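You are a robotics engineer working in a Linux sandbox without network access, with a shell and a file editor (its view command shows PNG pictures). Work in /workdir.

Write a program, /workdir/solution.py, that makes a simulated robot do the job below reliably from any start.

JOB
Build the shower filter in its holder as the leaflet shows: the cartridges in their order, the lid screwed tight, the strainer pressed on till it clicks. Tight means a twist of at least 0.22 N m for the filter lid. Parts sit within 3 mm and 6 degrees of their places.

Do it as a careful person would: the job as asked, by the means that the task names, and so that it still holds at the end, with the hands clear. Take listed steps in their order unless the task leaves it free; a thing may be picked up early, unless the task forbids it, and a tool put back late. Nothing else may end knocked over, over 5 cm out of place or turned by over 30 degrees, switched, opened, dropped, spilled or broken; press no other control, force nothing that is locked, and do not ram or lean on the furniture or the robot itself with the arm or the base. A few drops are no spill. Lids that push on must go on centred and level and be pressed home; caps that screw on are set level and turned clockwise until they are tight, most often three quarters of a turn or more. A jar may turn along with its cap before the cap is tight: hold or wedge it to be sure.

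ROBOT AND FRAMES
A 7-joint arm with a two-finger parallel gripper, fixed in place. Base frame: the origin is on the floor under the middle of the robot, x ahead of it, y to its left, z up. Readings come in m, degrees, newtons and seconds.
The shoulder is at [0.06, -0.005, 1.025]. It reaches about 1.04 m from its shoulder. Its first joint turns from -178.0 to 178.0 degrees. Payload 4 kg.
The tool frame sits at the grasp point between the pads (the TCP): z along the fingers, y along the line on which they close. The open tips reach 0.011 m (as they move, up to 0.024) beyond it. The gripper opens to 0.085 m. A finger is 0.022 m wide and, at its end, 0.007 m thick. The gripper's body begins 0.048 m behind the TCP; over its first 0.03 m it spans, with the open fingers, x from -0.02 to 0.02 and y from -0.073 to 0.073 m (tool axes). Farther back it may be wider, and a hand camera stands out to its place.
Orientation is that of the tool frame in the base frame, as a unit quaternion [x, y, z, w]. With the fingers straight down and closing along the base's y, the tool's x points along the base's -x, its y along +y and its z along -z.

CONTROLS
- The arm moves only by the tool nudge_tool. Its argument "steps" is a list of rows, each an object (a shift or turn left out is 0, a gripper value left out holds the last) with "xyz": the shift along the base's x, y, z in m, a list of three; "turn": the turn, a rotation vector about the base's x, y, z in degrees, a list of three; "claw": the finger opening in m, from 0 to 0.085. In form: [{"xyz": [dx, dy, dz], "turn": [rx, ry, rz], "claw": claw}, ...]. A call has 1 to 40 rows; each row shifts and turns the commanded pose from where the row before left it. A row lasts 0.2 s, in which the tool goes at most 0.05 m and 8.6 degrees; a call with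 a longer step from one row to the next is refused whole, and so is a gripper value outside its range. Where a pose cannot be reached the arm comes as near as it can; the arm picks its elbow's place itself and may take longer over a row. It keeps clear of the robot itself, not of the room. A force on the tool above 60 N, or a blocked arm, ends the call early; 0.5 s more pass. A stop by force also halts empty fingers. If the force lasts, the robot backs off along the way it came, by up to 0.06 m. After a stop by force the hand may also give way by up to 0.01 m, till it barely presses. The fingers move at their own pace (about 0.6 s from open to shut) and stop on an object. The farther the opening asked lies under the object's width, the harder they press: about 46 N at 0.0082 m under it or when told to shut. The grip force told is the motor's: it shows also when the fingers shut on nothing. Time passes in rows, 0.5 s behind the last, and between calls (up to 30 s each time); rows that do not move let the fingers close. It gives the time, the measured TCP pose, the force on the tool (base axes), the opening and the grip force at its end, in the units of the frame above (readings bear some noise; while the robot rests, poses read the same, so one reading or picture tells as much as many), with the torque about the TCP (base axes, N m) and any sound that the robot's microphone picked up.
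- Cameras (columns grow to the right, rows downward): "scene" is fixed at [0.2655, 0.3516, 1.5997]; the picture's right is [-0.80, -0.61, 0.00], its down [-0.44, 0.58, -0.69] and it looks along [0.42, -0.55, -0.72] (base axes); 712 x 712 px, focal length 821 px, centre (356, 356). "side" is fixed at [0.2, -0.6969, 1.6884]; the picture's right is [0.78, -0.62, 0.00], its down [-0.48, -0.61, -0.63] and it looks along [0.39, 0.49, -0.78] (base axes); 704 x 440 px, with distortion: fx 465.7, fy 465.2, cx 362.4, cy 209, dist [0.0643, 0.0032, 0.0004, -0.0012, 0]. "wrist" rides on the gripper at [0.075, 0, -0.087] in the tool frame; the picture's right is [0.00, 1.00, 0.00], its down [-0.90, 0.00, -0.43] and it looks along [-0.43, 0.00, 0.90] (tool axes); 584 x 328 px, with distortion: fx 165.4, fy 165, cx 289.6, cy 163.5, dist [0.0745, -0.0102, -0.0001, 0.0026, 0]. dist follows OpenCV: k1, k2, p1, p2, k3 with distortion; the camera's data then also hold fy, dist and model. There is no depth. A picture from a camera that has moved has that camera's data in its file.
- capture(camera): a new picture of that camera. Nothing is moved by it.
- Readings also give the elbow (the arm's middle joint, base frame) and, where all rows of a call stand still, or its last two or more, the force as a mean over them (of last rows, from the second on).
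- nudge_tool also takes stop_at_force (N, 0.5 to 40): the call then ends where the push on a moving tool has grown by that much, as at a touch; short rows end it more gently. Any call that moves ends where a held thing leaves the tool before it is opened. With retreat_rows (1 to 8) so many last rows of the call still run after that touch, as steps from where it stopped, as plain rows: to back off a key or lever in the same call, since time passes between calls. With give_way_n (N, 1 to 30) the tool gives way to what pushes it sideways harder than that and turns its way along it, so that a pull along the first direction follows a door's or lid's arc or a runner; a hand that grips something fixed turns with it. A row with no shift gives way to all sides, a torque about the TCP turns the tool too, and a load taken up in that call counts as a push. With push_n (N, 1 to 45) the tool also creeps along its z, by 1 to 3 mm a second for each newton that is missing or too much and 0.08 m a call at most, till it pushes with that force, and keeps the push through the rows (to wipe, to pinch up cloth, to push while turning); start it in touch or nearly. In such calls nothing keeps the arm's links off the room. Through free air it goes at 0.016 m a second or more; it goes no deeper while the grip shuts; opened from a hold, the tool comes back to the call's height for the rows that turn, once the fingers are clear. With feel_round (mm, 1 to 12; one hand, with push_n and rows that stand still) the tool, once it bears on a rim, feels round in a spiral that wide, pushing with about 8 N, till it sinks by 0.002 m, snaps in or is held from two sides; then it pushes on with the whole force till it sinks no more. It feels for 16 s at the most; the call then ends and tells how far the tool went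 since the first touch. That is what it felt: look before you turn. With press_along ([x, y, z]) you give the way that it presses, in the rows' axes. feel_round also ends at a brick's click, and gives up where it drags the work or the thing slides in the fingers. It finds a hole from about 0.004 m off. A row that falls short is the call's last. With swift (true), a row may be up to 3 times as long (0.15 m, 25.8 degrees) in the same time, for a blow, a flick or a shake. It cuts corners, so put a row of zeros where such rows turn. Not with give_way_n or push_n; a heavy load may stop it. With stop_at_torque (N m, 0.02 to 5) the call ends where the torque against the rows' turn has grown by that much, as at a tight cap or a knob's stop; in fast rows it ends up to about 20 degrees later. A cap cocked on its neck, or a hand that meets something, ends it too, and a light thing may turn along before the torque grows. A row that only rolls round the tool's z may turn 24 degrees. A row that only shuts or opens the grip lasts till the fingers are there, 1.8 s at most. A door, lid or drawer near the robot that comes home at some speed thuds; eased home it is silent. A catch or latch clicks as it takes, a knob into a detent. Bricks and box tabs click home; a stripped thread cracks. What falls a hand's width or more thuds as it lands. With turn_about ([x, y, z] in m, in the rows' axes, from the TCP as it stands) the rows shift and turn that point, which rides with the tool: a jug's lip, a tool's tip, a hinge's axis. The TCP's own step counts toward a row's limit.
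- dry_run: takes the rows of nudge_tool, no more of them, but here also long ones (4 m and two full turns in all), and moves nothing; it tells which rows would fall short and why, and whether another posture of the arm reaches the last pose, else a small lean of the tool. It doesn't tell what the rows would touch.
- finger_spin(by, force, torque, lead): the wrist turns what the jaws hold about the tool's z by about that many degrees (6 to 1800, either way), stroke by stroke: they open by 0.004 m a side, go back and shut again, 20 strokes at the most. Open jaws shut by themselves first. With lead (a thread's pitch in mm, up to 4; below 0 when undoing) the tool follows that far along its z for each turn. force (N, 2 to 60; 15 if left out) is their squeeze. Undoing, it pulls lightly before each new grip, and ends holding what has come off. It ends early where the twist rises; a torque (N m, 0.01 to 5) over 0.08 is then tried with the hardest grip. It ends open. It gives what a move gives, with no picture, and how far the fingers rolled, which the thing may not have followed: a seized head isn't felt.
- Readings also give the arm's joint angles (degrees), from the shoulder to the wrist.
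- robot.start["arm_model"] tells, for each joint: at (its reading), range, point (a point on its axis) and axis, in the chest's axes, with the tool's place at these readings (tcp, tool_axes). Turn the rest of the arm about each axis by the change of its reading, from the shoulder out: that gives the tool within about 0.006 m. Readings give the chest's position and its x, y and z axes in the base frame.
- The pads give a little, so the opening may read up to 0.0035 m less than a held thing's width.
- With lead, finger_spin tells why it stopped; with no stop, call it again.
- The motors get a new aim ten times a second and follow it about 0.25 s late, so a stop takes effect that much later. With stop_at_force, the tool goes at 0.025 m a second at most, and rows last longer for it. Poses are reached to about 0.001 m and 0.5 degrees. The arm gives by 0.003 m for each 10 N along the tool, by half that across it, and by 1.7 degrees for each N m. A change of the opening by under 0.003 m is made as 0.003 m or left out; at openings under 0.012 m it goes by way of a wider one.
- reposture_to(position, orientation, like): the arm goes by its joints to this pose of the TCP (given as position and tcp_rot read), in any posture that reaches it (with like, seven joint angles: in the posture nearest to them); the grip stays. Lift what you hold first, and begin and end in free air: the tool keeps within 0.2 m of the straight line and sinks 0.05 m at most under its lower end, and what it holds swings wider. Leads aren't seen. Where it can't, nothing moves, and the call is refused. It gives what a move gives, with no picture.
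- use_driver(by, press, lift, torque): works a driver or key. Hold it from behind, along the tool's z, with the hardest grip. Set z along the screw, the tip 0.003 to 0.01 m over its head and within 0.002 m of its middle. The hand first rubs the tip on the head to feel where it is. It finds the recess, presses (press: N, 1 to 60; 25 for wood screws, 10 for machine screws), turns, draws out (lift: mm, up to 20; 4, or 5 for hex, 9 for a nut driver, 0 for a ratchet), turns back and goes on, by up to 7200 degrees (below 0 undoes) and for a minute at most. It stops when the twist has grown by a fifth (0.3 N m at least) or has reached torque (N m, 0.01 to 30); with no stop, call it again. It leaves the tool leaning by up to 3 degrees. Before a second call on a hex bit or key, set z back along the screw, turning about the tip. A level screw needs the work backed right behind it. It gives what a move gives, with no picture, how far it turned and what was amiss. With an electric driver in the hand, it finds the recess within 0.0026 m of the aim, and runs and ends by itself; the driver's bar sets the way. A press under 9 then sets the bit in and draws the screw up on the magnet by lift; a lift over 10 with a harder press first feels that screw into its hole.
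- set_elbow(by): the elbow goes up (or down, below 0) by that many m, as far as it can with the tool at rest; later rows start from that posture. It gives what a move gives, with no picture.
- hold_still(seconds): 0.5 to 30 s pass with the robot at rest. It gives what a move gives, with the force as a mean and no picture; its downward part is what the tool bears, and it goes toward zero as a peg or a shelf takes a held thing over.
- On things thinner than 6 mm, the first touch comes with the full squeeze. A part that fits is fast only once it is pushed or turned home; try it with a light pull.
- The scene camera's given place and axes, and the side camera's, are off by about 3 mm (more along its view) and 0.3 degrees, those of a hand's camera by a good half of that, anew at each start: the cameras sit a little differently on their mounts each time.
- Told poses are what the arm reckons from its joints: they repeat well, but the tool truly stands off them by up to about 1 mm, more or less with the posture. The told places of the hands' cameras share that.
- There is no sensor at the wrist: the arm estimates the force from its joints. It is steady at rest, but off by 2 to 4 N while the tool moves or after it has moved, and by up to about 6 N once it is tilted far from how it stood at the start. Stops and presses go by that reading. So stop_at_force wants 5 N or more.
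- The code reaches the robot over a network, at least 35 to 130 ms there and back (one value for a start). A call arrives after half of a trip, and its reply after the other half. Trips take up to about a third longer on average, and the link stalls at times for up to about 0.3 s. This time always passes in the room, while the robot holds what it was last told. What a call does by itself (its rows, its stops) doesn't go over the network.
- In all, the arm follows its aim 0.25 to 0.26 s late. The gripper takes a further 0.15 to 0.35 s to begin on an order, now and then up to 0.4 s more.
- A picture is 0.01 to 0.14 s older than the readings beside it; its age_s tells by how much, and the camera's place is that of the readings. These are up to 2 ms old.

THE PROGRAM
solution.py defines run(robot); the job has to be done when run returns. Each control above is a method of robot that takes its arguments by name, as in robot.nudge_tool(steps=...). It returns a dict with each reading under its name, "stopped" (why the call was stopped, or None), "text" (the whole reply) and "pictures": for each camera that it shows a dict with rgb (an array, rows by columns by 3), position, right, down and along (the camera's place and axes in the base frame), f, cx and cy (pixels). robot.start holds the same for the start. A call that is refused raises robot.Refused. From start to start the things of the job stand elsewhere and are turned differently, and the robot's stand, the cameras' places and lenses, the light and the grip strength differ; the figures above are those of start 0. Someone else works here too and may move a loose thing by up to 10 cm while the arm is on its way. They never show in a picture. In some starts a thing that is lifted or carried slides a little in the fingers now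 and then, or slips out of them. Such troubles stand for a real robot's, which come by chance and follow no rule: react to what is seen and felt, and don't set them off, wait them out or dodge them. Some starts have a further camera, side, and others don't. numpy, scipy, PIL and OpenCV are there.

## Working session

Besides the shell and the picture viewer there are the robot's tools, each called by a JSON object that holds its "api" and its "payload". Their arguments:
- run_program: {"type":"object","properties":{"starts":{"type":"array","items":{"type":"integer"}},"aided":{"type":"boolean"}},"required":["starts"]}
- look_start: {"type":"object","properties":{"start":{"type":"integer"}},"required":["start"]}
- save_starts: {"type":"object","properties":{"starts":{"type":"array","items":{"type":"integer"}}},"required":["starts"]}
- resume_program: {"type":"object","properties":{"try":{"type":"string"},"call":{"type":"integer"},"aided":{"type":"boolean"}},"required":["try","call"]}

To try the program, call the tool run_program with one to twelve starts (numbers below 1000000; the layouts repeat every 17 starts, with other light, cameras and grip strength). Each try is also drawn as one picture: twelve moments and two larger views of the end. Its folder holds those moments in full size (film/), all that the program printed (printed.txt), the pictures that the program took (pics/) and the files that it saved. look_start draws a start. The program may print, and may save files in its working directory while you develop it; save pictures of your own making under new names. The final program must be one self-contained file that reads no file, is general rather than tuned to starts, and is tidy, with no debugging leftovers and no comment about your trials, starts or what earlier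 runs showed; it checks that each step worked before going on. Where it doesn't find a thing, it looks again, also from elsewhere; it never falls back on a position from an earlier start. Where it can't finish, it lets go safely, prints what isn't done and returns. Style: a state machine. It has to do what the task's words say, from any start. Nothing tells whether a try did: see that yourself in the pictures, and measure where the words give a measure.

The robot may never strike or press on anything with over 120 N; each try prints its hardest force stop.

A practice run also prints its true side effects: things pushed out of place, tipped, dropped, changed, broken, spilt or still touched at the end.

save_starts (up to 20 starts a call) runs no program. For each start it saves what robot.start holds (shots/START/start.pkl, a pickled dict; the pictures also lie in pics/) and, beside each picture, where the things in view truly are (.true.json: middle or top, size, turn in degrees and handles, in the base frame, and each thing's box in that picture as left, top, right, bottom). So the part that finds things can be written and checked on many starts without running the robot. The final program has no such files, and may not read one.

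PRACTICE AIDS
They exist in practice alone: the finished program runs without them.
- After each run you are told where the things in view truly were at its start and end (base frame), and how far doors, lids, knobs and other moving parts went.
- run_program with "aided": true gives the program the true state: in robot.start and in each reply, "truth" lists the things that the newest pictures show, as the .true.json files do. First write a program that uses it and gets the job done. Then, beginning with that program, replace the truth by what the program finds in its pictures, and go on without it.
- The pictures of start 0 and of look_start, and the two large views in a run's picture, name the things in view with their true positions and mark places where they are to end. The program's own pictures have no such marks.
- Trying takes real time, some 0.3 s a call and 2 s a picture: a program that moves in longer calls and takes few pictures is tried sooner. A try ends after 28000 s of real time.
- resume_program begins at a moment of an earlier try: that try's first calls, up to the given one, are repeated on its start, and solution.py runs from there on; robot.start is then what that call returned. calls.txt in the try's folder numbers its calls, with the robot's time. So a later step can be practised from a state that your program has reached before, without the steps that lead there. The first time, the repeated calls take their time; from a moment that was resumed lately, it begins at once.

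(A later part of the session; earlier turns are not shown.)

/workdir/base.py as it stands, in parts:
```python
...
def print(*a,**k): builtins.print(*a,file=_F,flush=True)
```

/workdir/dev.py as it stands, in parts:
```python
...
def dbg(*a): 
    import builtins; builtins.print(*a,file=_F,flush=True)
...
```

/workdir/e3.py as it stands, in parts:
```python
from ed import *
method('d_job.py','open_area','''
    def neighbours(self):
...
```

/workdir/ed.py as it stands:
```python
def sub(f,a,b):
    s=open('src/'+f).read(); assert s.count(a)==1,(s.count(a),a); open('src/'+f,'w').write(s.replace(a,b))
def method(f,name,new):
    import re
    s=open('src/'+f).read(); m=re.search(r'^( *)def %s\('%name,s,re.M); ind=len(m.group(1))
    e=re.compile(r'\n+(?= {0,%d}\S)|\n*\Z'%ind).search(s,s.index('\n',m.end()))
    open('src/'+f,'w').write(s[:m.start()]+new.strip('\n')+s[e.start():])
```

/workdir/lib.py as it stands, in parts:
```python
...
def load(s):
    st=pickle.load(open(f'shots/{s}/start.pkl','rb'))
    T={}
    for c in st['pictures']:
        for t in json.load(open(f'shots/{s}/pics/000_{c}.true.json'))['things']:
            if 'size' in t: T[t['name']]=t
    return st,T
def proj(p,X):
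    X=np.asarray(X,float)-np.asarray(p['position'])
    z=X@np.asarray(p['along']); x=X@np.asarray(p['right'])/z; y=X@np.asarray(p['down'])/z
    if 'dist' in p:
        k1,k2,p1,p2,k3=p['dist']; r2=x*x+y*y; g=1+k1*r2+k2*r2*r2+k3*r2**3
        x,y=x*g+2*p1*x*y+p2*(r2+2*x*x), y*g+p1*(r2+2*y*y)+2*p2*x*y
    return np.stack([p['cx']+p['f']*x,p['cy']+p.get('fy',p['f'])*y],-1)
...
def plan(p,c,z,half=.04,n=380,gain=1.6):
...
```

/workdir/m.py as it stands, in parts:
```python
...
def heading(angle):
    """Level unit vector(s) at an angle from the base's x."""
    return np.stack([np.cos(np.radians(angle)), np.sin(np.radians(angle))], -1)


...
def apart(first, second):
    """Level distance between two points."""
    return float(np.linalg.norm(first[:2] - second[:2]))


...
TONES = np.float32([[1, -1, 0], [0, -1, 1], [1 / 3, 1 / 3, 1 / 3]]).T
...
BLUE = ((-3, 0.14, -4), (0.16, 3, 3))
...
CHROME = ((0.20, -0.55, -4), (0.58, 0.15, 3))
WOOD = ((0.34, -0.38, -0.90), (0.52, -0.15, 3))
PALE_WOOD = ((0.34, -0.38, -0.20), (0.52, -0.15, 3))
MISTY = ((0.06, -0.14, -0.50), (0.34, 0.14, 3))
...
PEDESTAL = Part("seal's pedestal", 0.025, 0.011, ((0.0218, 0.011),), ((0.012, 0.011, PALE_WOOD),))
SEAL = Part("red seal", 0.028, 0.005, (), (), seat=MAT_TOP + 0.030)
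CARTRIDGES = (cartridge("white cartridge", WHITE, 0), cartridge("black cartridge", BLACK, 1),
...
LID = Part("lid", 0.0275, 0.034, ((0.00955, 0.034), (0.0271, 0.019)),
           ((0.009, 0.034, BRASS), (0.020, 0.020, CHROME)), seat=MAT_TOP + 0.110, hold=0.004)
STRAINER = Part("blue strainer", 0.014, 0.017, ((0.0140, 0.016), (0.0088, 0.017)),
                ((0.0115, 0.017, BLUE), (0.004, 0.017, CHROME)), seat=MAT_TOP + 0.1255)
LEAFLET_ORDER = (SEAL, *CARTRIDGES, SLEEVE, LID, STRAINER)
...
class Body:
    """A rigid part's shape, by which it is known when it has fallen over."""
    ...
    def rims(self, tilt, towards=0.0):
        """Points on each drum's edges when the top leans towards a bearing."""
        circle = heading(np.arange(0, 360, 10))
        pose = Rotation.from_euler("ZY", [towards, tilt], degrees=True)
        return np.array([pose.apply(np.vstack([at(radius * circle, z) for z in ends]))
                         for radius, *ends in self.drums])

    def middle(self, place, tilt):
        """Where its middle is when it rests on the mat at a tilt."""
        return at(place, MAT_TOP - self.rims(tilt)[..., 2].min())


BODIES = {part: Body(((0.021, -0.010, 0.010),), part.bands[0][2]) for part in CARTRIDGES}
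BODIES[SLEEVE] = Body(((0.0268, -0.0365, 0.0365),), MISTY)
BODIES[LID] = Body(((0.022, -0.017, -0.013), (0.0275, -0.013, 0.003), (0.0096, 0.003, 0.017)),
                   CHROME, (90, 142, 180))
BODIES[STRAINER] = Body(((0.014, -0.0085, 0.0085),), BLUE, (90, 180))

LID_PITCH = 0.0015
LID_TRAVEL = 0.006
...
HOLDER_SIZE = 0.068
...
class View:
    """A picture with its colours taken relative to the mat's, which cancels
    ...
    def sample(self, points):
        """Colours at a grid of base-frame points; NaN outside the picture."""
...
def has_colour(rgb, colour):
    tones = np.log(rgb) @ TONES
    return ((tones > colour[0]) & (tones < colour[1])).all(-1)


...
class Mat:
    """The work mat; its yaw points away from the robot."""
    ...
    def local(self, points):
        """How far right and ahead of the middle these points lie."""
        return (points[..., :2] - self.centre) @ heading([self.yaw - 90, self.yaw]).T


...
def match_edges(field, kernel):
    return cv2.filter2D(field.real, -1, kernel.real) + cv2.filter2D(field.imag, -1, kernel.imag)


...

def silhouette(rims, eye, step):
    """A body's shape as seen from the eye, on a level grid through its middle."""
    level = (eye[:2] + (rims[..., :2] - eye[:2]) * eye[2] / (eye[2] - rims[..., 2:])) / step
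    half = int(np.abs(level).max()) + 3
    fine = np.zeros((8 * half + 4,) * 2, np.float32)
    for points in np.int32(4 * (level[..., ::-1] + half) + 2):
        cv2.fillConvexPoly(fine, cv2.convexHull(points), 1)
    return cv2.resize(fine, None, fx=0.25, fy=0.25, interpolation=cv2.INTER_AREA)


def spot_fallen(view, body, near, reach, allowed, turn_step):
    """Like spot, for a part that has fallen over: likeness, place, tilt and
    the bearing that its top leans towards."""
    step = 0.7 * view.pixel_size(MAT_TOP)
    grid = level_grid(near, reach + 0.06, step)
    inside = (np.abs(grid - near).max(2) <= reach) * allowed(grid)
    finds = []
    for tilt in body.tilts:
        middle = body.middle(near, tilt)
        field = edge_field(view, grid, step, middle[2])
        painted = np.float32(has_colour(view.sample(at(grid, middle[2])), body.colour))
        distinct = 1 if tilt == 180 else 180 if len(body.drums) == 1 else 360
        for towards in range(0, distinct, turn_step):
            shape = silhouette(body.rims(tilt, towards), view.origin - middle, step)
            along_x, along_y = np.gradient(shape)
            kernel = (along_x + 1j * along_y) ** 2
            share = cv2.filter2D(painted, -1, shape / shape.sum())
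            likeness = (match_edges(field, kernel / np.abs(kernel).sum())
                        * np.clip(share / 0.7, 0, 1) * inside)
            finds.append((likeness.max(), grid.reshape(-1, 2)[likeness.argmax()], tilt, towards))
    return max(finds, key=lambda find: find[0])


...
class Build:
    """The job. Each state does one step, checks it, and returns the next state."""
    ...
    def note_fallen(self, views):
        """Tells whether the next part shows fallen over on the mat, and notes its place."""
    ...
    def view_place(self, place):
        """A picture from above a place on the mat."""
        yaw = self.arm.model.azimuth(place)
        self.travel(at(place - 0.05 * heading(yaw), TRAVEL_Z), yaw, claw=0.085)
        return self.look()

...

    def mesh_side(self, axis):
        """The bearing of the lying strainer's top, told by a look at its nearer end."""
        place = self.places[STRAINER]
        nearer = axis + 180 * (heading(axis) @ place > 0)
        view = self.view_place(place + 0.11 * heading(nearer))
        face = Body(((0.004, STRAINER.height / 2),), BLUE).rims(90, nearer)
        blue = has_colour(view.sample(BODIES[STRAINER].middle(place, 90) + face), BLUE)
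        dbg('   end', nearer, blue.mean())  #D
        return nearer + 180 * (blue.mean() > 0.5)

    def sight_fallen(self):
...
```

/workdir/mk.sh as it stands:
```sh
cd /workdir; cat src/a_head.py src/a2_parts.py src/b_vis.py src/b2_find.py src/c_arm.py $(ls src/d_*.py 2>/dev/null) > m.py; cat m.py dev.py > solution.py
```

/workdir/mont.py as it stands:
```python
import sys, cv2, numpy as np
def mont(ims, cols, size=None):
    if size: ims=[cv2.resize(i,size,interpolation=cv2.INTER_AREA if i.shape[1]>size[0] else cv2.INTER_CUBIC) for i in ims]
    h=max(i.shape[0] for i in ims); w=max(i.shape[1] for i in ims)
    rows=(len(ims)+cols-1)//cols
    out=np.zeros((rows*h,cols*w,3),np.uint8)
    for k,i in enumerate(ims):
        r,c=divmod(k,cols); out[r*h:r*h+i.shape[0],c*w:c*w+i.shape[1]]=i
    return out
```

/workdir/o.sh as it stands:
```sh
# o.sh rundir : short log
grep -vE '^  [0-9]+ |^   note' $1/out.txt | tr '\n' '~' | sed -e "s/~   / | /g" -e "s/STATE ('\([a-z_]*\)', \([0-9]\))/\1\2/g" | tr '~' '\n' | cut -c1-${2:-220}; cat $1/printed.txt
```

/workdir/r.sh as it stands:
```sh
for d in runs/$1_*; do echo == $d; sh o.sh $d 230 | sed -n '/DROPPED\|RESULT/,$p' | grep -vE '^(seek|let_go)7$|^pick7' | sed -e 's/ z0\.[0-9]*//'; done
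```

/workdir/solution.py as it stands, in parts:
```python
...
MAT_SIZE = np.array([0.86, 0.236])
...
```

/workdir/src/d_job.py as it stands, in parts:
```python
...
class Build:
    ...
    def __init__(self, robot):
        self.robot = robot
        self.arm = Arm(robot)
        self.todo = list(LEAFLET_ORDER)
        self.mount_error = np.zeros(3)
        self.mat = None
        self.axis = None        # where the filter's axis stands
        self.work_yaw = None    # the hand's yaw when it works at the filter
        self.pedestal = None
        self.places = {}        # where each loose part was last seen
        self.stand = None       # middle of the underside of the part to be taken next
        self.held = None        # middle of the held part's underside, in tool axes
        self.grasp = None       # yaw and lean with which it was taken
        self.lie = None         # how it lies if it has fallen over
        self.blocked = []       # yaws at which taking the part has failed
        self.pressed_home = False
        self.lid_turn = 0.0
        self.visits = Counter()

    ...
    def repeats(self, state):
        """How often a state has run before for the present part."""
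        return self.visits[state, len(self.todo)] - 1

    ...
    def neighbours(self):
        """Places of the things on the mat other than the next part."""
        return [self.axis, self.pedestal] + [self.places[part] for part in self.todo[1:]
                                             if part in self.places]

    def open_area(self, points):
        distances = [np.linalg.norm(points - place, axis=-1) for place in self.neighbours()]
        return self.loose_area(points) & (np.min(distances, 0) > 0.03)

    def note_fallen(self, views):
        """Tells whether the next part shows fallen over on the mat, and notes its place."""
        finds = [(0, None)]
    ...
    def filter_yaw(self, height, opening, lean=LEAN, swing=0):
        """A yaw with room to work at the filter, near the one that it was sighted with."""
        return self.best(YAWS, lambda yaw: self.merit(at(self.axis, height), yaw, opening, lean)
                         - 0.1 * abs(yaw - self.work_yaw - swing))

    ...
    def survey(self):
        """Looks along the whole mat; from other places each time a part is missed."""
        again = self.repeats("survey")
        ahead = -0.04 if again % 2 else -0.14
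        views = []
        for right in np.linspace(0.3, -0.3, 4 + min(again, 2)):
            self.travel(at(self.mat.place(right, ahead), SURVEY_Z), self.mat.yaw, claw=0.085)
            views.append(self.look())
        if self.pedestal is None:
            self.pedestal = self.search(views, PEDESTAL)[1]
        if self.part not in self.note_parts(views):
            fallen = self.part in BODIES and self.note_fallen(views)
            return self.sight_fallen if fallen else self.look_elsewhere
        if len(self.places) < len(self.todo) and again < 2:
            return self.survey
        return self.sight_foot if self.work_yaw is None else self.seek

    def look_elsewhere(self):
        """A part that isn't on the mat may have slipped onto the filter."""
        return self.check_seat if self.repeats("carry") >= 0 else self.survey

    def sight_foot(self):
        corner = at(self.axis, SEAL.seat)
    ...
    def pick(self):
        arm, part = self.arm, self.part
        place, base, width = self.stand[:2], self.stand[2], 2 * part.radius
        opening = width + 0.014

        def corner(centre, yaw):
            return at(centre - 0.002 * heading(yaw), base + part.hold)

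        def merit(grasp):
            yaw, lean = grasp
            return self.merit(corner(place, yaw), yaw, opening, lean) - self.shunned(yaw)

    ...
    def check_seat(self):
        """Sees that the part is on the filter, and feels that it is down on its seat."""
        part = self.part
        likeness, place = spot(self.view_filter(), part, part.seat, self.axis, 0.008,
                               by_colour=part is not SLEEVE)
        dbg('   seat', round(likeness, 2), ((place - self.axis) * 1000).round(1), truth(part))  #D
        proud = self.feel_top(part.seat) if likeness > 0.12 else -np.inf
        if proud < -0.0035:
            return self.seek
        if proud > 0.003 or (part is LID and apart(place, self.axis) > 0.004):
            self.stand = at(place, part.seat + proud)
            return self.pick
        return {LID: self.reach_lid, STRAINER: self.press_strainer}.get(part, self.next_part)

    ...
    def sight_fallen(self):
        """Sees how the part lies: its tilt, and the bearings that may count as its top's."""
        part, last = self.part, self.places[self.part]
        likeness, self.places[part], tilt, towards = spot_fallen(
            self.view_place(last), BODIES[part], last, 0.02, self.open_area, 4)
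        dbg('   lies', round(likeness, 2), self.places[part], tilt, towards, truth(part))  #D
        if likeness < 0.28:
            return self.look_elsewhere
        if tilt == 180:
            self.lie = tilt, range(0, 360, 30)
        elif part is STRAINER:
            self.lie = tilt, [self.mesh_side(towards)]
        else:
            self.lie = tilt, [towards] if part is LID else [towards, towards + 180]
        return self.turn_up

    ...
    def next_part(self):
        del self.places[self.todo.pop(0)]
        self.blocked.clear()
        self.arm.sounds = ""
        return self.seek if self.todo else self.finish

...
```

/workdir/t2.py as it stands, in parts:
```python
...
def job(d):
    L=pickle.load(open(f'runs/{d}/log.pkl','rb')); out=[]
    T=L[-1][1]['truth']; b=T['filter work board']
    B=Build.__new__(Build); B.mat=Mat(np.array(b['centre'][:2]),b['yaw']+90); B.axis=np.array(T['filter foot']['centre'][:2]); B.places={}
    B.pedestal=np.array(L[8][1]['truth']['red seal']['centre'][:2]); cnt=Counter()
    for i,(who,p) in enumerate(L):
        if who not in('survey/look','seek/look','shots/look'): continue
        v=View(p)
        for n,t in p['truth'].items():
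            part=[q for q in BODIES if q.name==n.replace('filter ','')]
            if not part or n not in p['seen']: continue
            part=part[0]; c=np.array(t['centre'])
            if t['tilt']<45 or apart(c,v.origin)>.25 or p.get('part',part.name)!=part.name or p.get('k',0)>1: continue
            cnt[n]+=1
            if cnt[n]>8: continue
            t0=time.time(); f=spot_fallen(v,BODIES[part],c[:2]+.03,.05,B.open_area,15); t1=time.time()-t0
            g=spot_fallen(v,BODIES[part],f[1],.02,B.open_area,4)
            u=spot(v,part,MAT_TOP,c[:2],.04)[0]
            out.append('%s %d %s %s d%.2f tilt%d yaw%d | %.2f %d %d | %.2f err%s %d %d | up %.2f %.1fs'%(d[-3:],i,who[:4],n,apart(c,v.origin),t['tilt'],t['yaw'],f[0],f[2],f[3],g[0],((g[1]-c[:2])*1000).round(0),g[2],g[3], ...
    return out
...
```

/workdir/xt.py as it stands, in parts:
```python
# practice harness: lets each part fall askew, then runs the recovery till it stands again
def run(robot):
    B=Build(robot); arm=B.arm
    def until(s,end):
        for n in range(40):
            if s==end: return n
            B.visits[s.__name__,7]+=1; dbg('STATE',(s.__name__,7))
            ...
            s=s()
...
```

```bash
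cd /workdir && cp final_v1.py solution.py; sh r.sh 043
```

```text
== runs/043_start304
DROPPED blue strainer
survey7 | fallen? 0.57 [0.503  0.1793] [180, 0] TRUE [0.5, 0.179] tilt 180 yaw 113.0
sight_fallen7 | lies 0.64 [0.5022 0.1785] 180 0 TRUE [0.5, 0.179] tilt 180 yaw 113.0
turn_up7 | plan (-90, 0, -35, 55) 30.1 | plan -60 21.1 | turned [ 0.34   -0.0944  0.4218] 0.028
survey7 | fallen? 0.63 [0.453  0.1815] [90, 120] TRUE [0.451, 0.182] tilt 90 yaw -150.0
sight_fallen7 | lies 0.64 [0.4521 0.182 ] 90 124 TRUE [0.451, 0.182] tilt 90 yaw -150.0 | end 124 1.0
turn_up7 | plan (np.int64(124), 180, 55, -35) 28.9 | plan -70 21.5 | turned [ 0.5328 -1.522   1.1371] 0.0276
RESULT blue strainer 11 TRUE [0.455, 0.18] tilt 0 yaw 98.0
DROPPED lid
RESULT lid 2 TRUE [0.526, -0.214] tilt 0 yaw -76.0
DROPPED orange cartridge
RESULT orange cartridge 2 TRUE [0.504, 0.037] tilt 0 yaw 35.0
DROPPED clear sleeve
survey7 | fallen? 0.4 [ 0.4446 -0.0217] [90, 30] TRUE [0.443, -0.02] tilt 89 yaw -66.0
sight_fallen7 | lies 0.58 [ 0.4452 -0.0212] 90 24 TRUE [0.443, -0.02] tilt 89 yaw -66.0
turn_up7 | plan (-66, 270, 10, 10) 19.9 | plan 100 41.6 | turned [-1.3646 -0.5835  1.1255] 0.0721
survey7 | fallen? 0.4 [ 0.4737 -0.0454] [90, 15] TRUE [0.477, -0.044] tilt 90 yaw 100.0
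sight_fallen7 | lies 0.55 [ 0.4785 -0.0447] 90 8 TRUE [0.477, -0.044] tilt 90 yaw 100.0
turn_up7 | plan (8, 0, 10, 10) 20.5 | plan 120 40.9 | turned [-0.0956 -0.7263  3.3298] 0.0536
survey7 | fallen? 0.44 [ 0.4756 -0.0463] [90, 120] TRUE [0.474, -0.047] tilt 90 yaw -150.0
sight_fallen7 | lies 0.62 [ 0.4762 -0.0471] 90 120 TRUE [0.474, -0.047] tilt 90 yaw -150.0
turn_up7 | plan (-60, 180, 55, -35) 25.0 | plan 100 19.8 | turned [ 0.7736 -1.907  -1.7922] 0.0525
RESULT clear sleeve 16 TRUE [0.479, -0.044] tilt 180 yaw 50.0
== runs/043_start307
DROPPED blue strainer
survey7 | fallen? 0.54 [ 0.5769 -0.2926] [90, 120] TRUE [0.576, -0.294] tilt 87 yaw -153.0
sight_fallen7 | lies 0.61 [ 0.5778 -0.2944] 90 104 TRUE [0.576, -0.294] tilt 87 yaw -153.0 | end 104 1.0
turn_up7 | plan (np.int64(14), 90, 10, 10) 22.1 | plan -60 43.7 | turned [ 0.1907  0.8738 -0.9068] 0.0168
survey7 | fallen? 0.51 [ 0.541  -0.3143] [90, 30] TRUE [0.539, -0.316] tilt 87 yaw 129.0
sight_fallen7 | lies 0.62 [ 0.5406 -0.3161] 90 32 TRUE [0.539, -0.316] tilt 87 yaw 129.0 | end 212 0.3611111111111111
turn_up7 | plan (np.int64(32), 180, 55, -35) 30.9 | plan -120 20.9 | turned [-0.8396 -0.3282 -1.3629] 0.028
RESULT blue strainer 11 TRUE [0.537, -0.318] tilt 0 yaw 45.0
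DROPPED lid
survey7 | fallen? 0.46 [0.6408 0.1302] [142, 75] TRUE [0.635, 0.134] tilt 141 yaw -25.0
sight_fallen7 | lies 0.45 [0.635  0.1297] 142 268 TRUE [0.635, 0.134] tilt 141 yaw -25.0
turn_up7 | plan (-92, 0, -35, 55) 25.7 | plan -40 21.9 | turned [ 0.3332  1.0098 -1.9604] 0.0532
survey7 | fallen? 0.45 [0.6104 0.1636] [142, 225] TRUE [0.609, 0.165] tilt 180 yaw 15.0
sight_fallen7 | lies 0.55 [0.6046 0.1647] 142 180 TRUE [0.609, 0.165] tilt 180 yaw 15.0
turn_up7 | plan (0, 180, 10, 10) 22.2 | plan -10 44.2 | turned [-0.3162 -0.9635  1.7734] 0.0548
survey7 | fallen? 0.56 [0.5904 0.1785] [142, 180] TRUE [0.593, 0.179] tilt 180 yaw 4.0
sight_fallen7 | lies 0.55 [0.5902 0.181 ] 142 160 TRUE [0.593, 0.179] tilt 180 yaw 4.0
turn_up7 | plan (160, 0, -35, 55) 29.6 | plan -40 21.9 | turned [ 2.7332  0.2098 15.3396] 0.0425
survey7 | fallen? 0.47 [0.5883 0.185 ] [180, 0] TRUE [0.585, 0.184] tilt 180 yaw 13.0
sight_fallen7 | lies 0.56 [0.5826 0.1874] 142 152 TRUE [0.585, 0.184] tilt 180 yaw 13.0
turn_up7 | plan (-28, 180, 55, -35) 30.3 | plan 110 21.1 | turned [-1.1636  1.1273  1.3765] 0.0545
survey7 | fallen? 0.35 [0.6032 0.1856] [90, 285] TRUE [0.601, 0.185] tilt 90 yaw -159.0
sight_fallen7 | lies 0.41 [0.6027 0.1851] 90 292 TRUE [0.601, 0.185] tilt 90 yaw -159.0
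turn_up7 | plan (22, 90, 10, 10) 22.0 | plan -10 44.2 | turned [-0.1405  0.035  -1.6935] 0.034
survey7 | fallen? 0.37 [0.5879 0.1803] [90, 255] TRUE [0.587, 0.18] tilt 90 yaw 171.0
sight_fallen7 | lies 0.49 [0.5874 0.1798] 90 260 TRUE [0.587, 0.18] tilt 90 yaw 171.0
turn_up7 | plan (80, 180, 55, -35) 30.4 | plan 110 21.1 | turned [ 0.4364  0.0273 -2.8411] 0.0532
RESULT lid 31 TRUE [0.59, 0.18] tilt 0 yaw -130.0
DROPPED orange cartridge
survey7
survey7 | fallen? 0.64 [ 0.5557 -0.0672] [90, 90] TRUE [0.554, -0.069] tilt 90 yaw 5.0
sight_fallen7 | lies 0.77 [ 0.5553 -0.0704] 90 92 TRUE [0.554, -0.069] tilt 90 yaw 5.0
turn_up7 | plan (-88, 180, 55, -35) 28.3 | plan 120 19.3 | turned [1.3646 0.4233 1.2371] 0.042
RESULT orange cartridge 8 TRUE [0.573, -0.052] tilt 0 yaw -75.0
DROPPED clear sleeve
survey7 | fallen? 0.36 [0.7713 0.1444] [90, 165] TRUE [0.771, 0.144] tilt 101 yaw 86.0
sight_fallen7 | lies 0.4 [0.7735 0.1439] 90 168 TRUE [0.771, 0.144] tilt 101 yaw 86.0
turn_up7 | plan (168, 0, -35, 55) 17.4 | plan 0 22.2 | turned [-1.46   -0.4929  2.3436] 0.0535
RESULT clear sleeve 6 TRUE [0.537, -0.416] tilt 180 yaw -61.0
```

```bash
cd /workdir && cat > v3.py <<'E'
import pickle,numpy as np,cv2,sys
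from lib import *
L=pickle.load(open(f'runs/043_start307/log.pkl','rb')); ims=[]
for i,(who,p) in enumerate(L):
    if 'sight_fallen' in who:
        ts=[t for n,t in p['truth'].items() if t.get('tilt',0)>45 and n in p['seen'] and any(k in n for k in('filter','sleeve','strainer'))]
        t=min(ts,key=lambda t:np.linalg.norm(np.array(t['centre'])-p['position'])); c=np.array(t['centre'])
        im=plan(p,c,c[2],half=.028 if 'str' in t['name'] else .09 if 'slee' in t['name'] else .045,n=250); cv2.putText(im,'%d t%d y%d'%(i,t['tilt'],t['yaw']),(2,12),0,.45,(0,0,255)); ims.append(im)
        h=p['truth'].get('spare toothbrush head'); print(i,t['name'],h and (h['centre'],h['tilt']))
cv2.imwrite('v_tip3.png',mont(ims,4))
E
python3 v3.py | tail -3
```

```text
73 filter lid ([0.811, 0.158, 0.838], 0)
88 orange filter cartridge ([0.811, 0.158, 0.838], 0)
97 clear sleeve ([0.88, 0.129, 0.805], 91)
```

View /workdir/v_tip3.png

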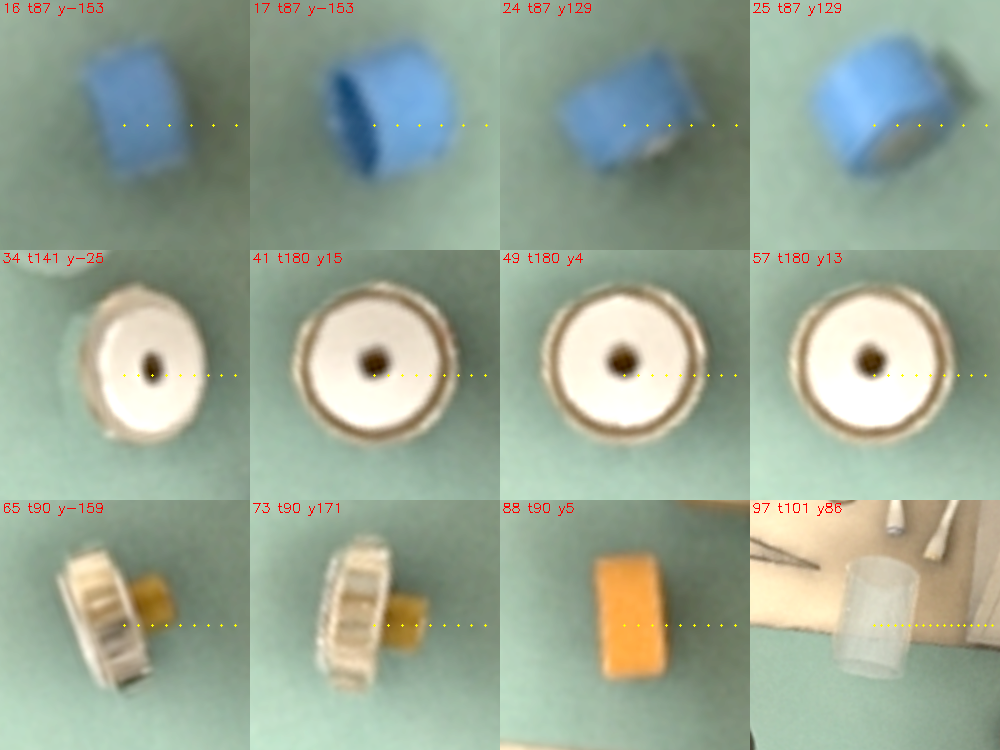

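```bash
cd /workdir && cat > e4.py <<'E'
from ed import *
method('b2_find.py','silhouette','''
def silhouette(rims, eye, step):
    """A body's area and edges as seen from the eye, on a level grid through its
    middle. Each drum hides those before it."""
    level = (eye[:2] + (rims[..., :2] - eye[:2]) * eye[2] / (eye[2] - rims[..., 2:])) / step
    half = int(np.abs(level).max()) + 3
    area = edges = 0
    for points in np.int32(4 * (level[..., ::-1] + half) + 2):
        fine = cv2.fillConvexPoly(np.zeros((8 * half + 4,) * 2), cv2.convexHull(points), 1)
        drum = cv2.resize(fine, None, fx=0.25, fy=0.25, interpolation=cv2.INTER_AREA)
        along_x, along_y = np.gradient(drum)
        area = np.maximum(area, drum)
        edges = edges * (1 - drum) + (along_x + 1j * along_y) ** 2
    return area / area.sum(), edges / np.abs(edges).sum()
''')
sub('b2_find.py','''            shape = silhouette(body.rims(tilt, towards), view.origin - middle, step)
            along_x, along_y = np.gradient(shape)
            kernel = (along_x + 1j * along_y) ** 2
            share = cv2.filter2D(painted, -1, shape / shape.sum())
            likeness = (match_edges(field, kernel / np.abs(kernel).sum())
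                        * np.clip(share / 0.7, 0, 1) * inside)
''','''            area, edges = silhouette(body.rims(tilt, towards), view.origin - middle, step)
            share = cv2.filter2D(painted, -1, area)
            likeness = match_edges(field, edges) * np.clip(share / 0.7, 0, 1) * inside
''')
sub('a2_parts.py','''BODIES[LID] = Body(((0.022, -0.017, -0.013), (0.0275, -0.013, 0.003), (0.0096, 0.003, 0.017)),
                   CHROME, (90, 142, 180))''','''BODIES[LID] = Body(((0.0096, 0.003, 0.017), (0.0275, -0.013, 0.003), (0.022, -0.017),
                    (0.005, -0.017)), METAL, (90, 142, 180))''')
sub('a2_parts.py','''WOOD = ((0.34, -0.38, -0.90)''','''METAL = ((0.16, -3, -4), (0.80, 0.15, 3))
WOOD = ((0.34, -0.38, -0.90)''')
method('d_job.py','mesh_side','''
    def mesh_side(self, axis):
        """The bearing of the lying strainer's top, told by a look at its nearer end."""
        place = self.places[STRAINER]
        nearer = axis + 180 if heading(axis) @ place > 0 else axis
        view = self.view_place(place + 0.11 * heading(nearer))
        face = BODIES[STRAINER].middle(place, 90) + MESH.rims(90, nearer)
        dbg('   end', nearer, has_colour(view.sample(face), MESH.colour).mean())  #D
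        return nearer if has_colour(view.sample(face), MESH.colour).mean() > 0.1 else nearer + 180
''')
sub('a2_parts.py','''BLUE, (90, 180))
''','''BLUE, (90, 180))
MESH = Body(((0.003, 0.0085), (0.006, 0.0085)), MISTY)
''')
E
python3 e4.py; sh mk.sh; cp final_v1.py solution.py
cat > t5.py <<'E'
import pickle,numpy as np,sys
exec(open('m.py').read())
S=[]
for d in ('043_start307','041_start300'):
  for i,(who,p) in enumerate(pickle.load(open(f'runs/{d}/log.pkl','rb'))):
    t=p['truth'].get('filter lid')
    if t and 'filter lid' in p['seen'] and t['tilt']>45 and apart(np.array(t['centre']),np.array(p['position']))<.06 and t['centre'][2]<.85: S.append((View(p),t))
def ev(b):
    R=[(t['tilt'],spot_fallen(v,b,np.array(t['centre'][:2]),.015,lambda g:1,6)) for v,t in S]
    return ' '.join('%d:%d/%d %.2f'%(a,r[2],r[3],r[0]) for a,r in R)
print(ev(BODIES[LID]))
print(ev(Body(((0.0096, 0.003, 0.017), (0.0275, -0.012, 0.002), (0.021, -0.017),(0.005, -0.017)), METAL, (90, 142, 180))))
print(ev(Body(((0.0096, 0.003, 0.017), (0.0275, -0.011, 0.002), (0.0205, -0.017),(0.005, -0.017)), METAL, (90, 142, 180))))
for d,ids in (('043_start307',((17,104),(25,212))),):
  L=pickle.load(open(f'runs/{d}/log.pkl','rb'))
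  for i,a in ids:
    p=L[i][1]; v=View(p); c=np.array(p['truth']['blue strainer']['centre'])
    f=spot_fallen(v,BODIES[STRAINER],c[:2],.015,lambda g:1,6); face=BODIES[STRAINER].middle(f[1],90)+MESH.rims(90,a)
    print(f,[has_colour(v.sample(face),k).mean().round(2) for k in (MISTY,CHROME,BLUE)],np.median((np.log(v.sample(face))@TONES).reshape(-1,3),0))
E
timeout 500 python3 t5.py
```

```text
Traceback (most recent call last):
  File "/workdir/t5.py", line 11, in <module>
    print(ev(BODIES[LID]))
          ~~^^^^^^^^^^^^^
  File "/workdir/t5.py", line 9, in ev
    R=[(t['tilt'],spot_fallen(v,b,np.array(t['centre'][:2]),.015,lambda g:1,6)) for v,t in S]
                  ~~~~~~~~~~~^^^^^^^^^^^^^^^^^^^^^^^^^^^^^^^^^^^^^^^^^^^^^^^^^
  File "<string>", line 320, in spot_fallen
  File "<string>", line 138, in middle
  File "<string>", line 133, in rims
ValueError: setting an array element with a sequence. The requested array has an inhomogeneous shape after 1 dimensions. The detected shape was (4,) + inhomogeneous part.
```

```bash
cd /workdir && python3 - <<'E'
from ed import *
sub('a2_parts.py','''(0.022, -0.017),
                    (0.005, -0.017)), METAL''','''(0.022, -0.017, -0.017),
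                    (0.005, -0.017, -0.017)), METAL''')
sub('a2_parts.py','((0.003, 0.0085), (0.006, 0.0085))','((0.003, 0.0085, 0.0085), (0.006, 0.0085, 0.0085))')
s=open('t5.py').read().replace(', -0.017)',', -0.017, -0.017)'); open('t5.py','w').write(s)
E
sh mk.sh; cp final_v1.py solution.py; timeout 500 python3 t5.py
```

```text
141:142/90 0.54 141:142/84 0.51 180:180/0 0.61 180:180/0 0.49 180:180/0 0.58 180:180/0 0.60 180:180/0 0.60 180:180/0 0.59 180:180/0 0.52 180:180/0 0.61 90:90/288 0.32 90:90/288 0.36 90:90/264 0.46 90:90/264 0.39 90:90/264 0.41 90:90/60 0.34 90:90/60 0.39 180:180/0 0.60 180:180/0 0.55 90:90/6 0.29 90:90/12 0.32
141:142/84 0.56 141:142/78 0.51 180:180/0 0.56 180:180/0 0.48 180:180/0 0.55 180:180/0 0.58 180:180/0 0.56 180:180/0 0.55 180:180/0 0.49 180:180/0 0.55 90:90/288 0.32 90:90/288 0.35 90:90/264 0.49 90:90/264 0.36 90:90/264 0.43 90:90/60 0.31 90:90/60 0.32 180:180/0 0.59 180:180/0 0.48 90:90/12 0.31 90:90/12 0.32
141:142/84 0.54 141:142/78 0.49 180:180/0 0.50 180:180/0 0.45 180:180/0 0.49 180:180/0 0.53 180:180/0 0.49 180:180/0 0.48 180:180/0 0.43 180:180/0 0.48 90:90/288 0.32 90:90/288 0.33 90:90/264 0.49 90:90/264 0.35 90:90/264 0.43 90:90/60 0.30 90:90/60 0.29 180:180/0 0.51 180:180/0 0.43 90:90/12 0.33 90:90/12 0.29
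(np.float64(0.6767429113388062), array([ 0.57959807, -0.29717763]), 90, 108) [np.float64(0.0), np.float64(0.0), np.float64(1.0)] [-0.51357555  0.59572047 -1.010691  ]
(np.float64(0.6258803009986877), array([ 0.54133942, -0.31773108]), 90, 30) [np.float64(0.1), np.float64(0.0), np.float64(0.29)] [ 0.05938935  0.09455171 -0.5401045 ]
```

```bash
cd /workdir && python3 - <<'E'
from ed import *
sub('a2_parts.py','''MESH = Body(((0.003, 0.0085, 0.0085), (0.006, 0.0085, 0.0085)), MISTY)
''','')
sub('a2_parts.py','''RED = (''','''DEEP_BLUE = ((-3, 0.30, -4), (0, 3, 3))
RED = (''')
method('d_job.py','mesh_side','''
    def mesh_side(self, axis):
        """The bearing of the lying strainer's top, the end that isn't blue."""
        place = self.places[STRAINER]
        nearer = axis + 180 if heading(axis) @ place > 0 else axis
        view = self.view_place(place + 0.11 * heading(nearer))
        end = BODIES[STRAINER].middle(place + STRAINER.height / 2 * heading(nearer), 90)
        dbg('   end', nearer, np.log(view.sample(end[None, None])) @ TONES)  #D
        return nearer + 180 if has_colour(view.sample(end[None, None]), DEEP_BLUE).all() else nearer
''')
E
sh mk.sh; cp final_v1.py solution.py; cat > t6.py <<'E'
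import pickle,numpy as np,sys,glob
from multiprocessing import Pool
exec(open('m.py').read()); cv2.setNumThreads(1)
OUT=[]
def dbg(*a): OUT.append(a)
def truth(p): return ''
def job(f):
    L=pickle.load(open(f,'rb')); T=L[-1][1]['truth']; b=T['filter work board']; T0=L[8][1]['truth']
    B=Build.__new__(Build); B.mat=Mat(np.array(b['centre'][:2]),b['yaw']+90); B.axis=np.array(T['filter foot']['centre'][:2])
    B.pedestal=np.array(T0['red seal']['centre'][:2]); views=[View(p) for w,p in L[4:8]]; r=[]
    for part in BODIES:
        B.places={q:np.array(t['centre'][:2]) for n,t in T0.items() for q in LEAFLET_ORDER if q.name==n.replace('filter ','')}
        B.todo=[part]+list(LEAFLET_ORDER); B.note_fallen(views); o=OUT[-1]
        r.append('%s %.2f %s'%(part.name[:3],o[1],(B.mat.local(o[2])*100).round().astype(int).tolist() if o[1]>.18 else ''))
    return f[5:17]+' '+' | '.join(r)
for o in Pool(2).imap(job,sorted(glob.glob('runs/040*/log.pkl'))): print(o,flush=True)
E
timeout 560 python3 t6.py
```

```text
040_start300 whi 0.37 [-11, 13] | bla 0.25 [43, -14] | ora 0.04  | cle 0.37 [16, 14] | lid 0.41 [-40, 11] | blu 0.01 
040_start301 whi 0.40 [-11, 14] | bla 0.13  | ora 0.03  | cle 0.41 [-16, 13] | lid 0.40 [-12, 4] | blu 0.05 
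040_start302 whi 0.34 [-11, 14] | bla 0.14  | ora 0.05  | cle 0.33 [0, 14] | lid 0.34 [-13, 4] | blu 0.05 
040_start303 whi 0.34 [-11, 14] | bla 0.17  | ora 0.06  | cle 0.38 [-17, 13] | lid 0.33 [-12, 4] | blu 0.07 
040_start304 whi 0.34 [-5, 13] | bla 0.18  | ora 0.04  | cle 0.32 [-17, 13] | lid 0.32 [-12, 4] | blu 0.04 
040_start305 whi 0.37 [-11, 14] | bla 0.17  | ora 0.09  | cle 0.37 [-8, 13] | lid 0.25 [-15, 13] | blu 0.03 
040_start306 whi 0.32 [-11, 13] | bla 0.19 [-43, -14] | ora 0.06  | cle 0.35 [17, 13] | lid 0.33 [-12, 4] | blu 0.02 
040_start307 whi 0.35 [-11, 13] | bla 0.27 [43, -14] | ora 0.05  | cle 0.33 [17, 14] | lid 0.33 [-12, 4] | blu 0.01 
040_start308 whi 0.45 [-11, 14] | bla 0.07  | ora 0.04  | cle 0.38 [17, 13] | lid 0.37 [-12, 4] | blu 0.02 
040_start309 whi 0.40 [-11, 14] | bla 0.19 [44, -14] | ora 0.02  | cle 0.40 [17, 13] | lid 0.38 [-12, 4] | blu 0.02 
040_start310 whi 0.33 [-11, 13] | bla 0.19 [-43, -14] | ora 0.02  | cle 0.40 [17, 14] | lid 0.30 [-13, 4] | blu 0.02 
040_start311 whi 0.37 [-11, 13] | bla 0.11  | ora 0.02  | cle 0.39 [16, 13] | lid 0.38 [-13, 4] | blu 0.02 
```

```bash
cd /workdir && python3 - <<'E'
from ed import *
method('d_job.py','on_mat','''
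    def on_mat(self, points, margin=0.02):
        return (np.abs(self.mat.local(points)) < MAT_SIZE / 2 + margin).all(-1)
''')
method('d_job.py','open_area','''
    def open_area(self, points):
        """Where a part may lie: wholly on the mat and clear of the other things."""
        distances = [np.linalg.norm(points - place, axis=-1) for place in self.neighbours()]
        return self.on_mat(points, -0.005) & (np.min(distances, 0) > 0.036)
''')
sub('d_job.py','''            fallen = self.part in BODIES and self.note_fallen(views)
            return self.sight_fallen if fallen else self.look_elsewhere
''','''            if self.maybe_on_filter:
                return self.check_seat
            fallen = self.part in BODIES and self.note_fallen(views)
            return self.sight_fallen if fallen else self.survey
''')
sub('d_job.py','''    def look_elsewhere(self):
        """A part that isn't on the mat may have slipped onto the filter."""
        return self.check_seat if self.repeats("carry") >= 0 else self.survey

''','')
sub('d_job.py','''        if likeness < 0.28:
            return self.look_elsewhere''','''        if likeness < 0.26:
            return self.survey''')
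sub('d_job.py','''        self.pressed_home = False
        self.lid_turn''','''        self.maybe_on_filter = False
        self.pressed_home = False
        self.lid_turn''')
sub('d_job.py','''        arm, part = self.arm, self.part
        yaw = self.filter_yaw(part.seat + part.hold''','''        arm, part = self.arm, self.part
        self.maybe_on_filter = True
        yaw = self.filter_yaw(part.seat + part.hold''')
sub('d_job.py','''        if proud < -0.0035:
            return self.seek
''','''        if proud < -0.0035:
            self.maybe_on_filter = False
            return self.seek
''')
sub('d_job.py','''        self.blocked.clear()
''','''        self.blocked.clear()
        self.maybe_on_filter = False
''')
E
sh mk.sh; cp final_v1.py solution.py; timeout 560 python3 t6.py
```

```text
040_start300 whi 0.29 [-41, 11] | bla 0.05  | ora 0.04  | cle 0.19 [-42, 10] | lid 0.35 [-40, 11] | blu 0.00 
040_start301 whi 0.18  | bla 0.04  | ora 0.02  | cle 0.21 [-1, 5] | lid 0.34 [-12, 3] | blu 0.02 
040_start302 whi 0.19 [-36, 11] | bla 0.06  | ora 0.03  | cle 0.22 [4, 4] | lid 0.28 [-12, 3] | blu 0.02 
040_start303 whi 0.17  | bla 0.05  | ora 0.05  | cle 0.23 [-40, 8] | lid 0.29 [-12, 3] | blu 0.01 
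040_start304 whi 0.15  | bla 0.05  | ora 0.04  | cle 0.23 [-39, 9] | lid 0.27 [-12, 3] | blu 0.00 
040_start305 whi 0.17  | bla 0.02  | ora 0.06  | cle 0.19 [-42, 3] | lid 0.23 [-4, 4] | blu 0.01 
040_start306 whi 0.15  | bla 0.04  | ora 0.03  | cle 0.18  | lid 0.29 [-12, 4] | blu 0.01 
040_start307 whi 0.23 [-2, 4] | bla 0.03  | ora 0.04  | cle 0.22 [-28, 11] | lid 0.28 [-12, 4] | blu 0.00 
040_start308 whi 0.20 [25, 11] | bla 0.04  | ora 0.04  | cle 0.17  | lid 0.34 [-12, 3] | blu 0.01 
040_start309 whi 0.19 [25, 11] | bla 0.05  | ora 0.02  | cle 0.19 [-1, 5] | lid 0.34 [-12, 3] | blu 0.00 
040_start310 whi 0.27 [-3, 4] | bla 0.04  | ora 0.02  | cle 0.20 [-1, 5] | lid 0.27 [3, 5] | blu 0.01 
040_start311 whi 0.18  | bla 0.09  | ora 0.02  | cle 0.16  | lid 0.27 [-12, 3] | blu 0.00 
```

```bash
cd /workdir && python3 - <<'E'
from ed import *
method('d_job.py','open_area','''
    def open_area(self, points):
        """Where the next part may lie: wholly on the mat and clear of the other things."""
        room = np.min([np.linalg.norm(points - place, axis=-1) for place in self.neighbours()], 0)
        from_holder = np.abs(self.mat.local(points) - self.mat.local(self.axis)).max(-1)
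        return (self.on_mat(points, -0.005) & (room > self.part.radius + 0.018)
                & (from_holder > HOLDER_SIZE / 2 + 0.006))
''')
E
sh mk.sh; cp final_v1.py solution.py; timeout 560 python3 t6.py; cat m.py xt.py dev.py > solution.py
```

```text
040_start300 whi 0.29 [-41, 11] | bla 0.05  | ora 0.04  | cle 0.17  | lid 0.17  | blu 0.01 
040_start301 whi 0.18  | bla 0.04  | ora 0.01  | cle 0.14  | lid 0.16  | blu 0.04 
040_start302 whi 0.18  | bla 0.04  | ora 0.02  | cle 0.22 [4, 4] | lid 0.17  | blu 0.04 
040_start303 whi 0.17  | bla 0.03  | ora 0.03  | cle 0.23 [-40, 8] | lid 0.18  | blu 0.05 
040_start304 whi 0.15  | bla 0.04  | ora 0.04  | cle 0.23 [-39, 9] | lid 0.16  | blu 0.01 
040_start305 whi 0.17  | bla 0.02  | ora 0.03  | cle 0.19 [-42, 3] | lid 0.17  | blu 0.02 
040_start306 whi 0.15  | bla 0.04  | ora 0.03  | cle 0.18  | lid 0.17  | blu 0.02 
040_start307 whi 0.13  | bla 0.03  | ora 0.04  | cle 0.22 [-28, 11] | lid 0.19 [2, 6] | blu 0.01 
040_start308 whi 0.20 [25, 11] | bla 0.02  | ora 0.02  | cle 0.16  | lid 0.18  | blu 0.01 
040_start309 whi 0.19 [25, 11] | bla 0.02  | ora 0.02  | cle 0.16  | lid 0.15  | blu 0.01 
040_start310 whi 0.14  | bla 0.04  | ora 0.02  | cle 0.14  | lid 0.20 [3, 6] | blu 0.01 
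040_start311 whi 0.15  | bla 0.06  | ora 0.02  | cle 0.14  | lid 0.20 [-4, 5] | blu 0.01 
```

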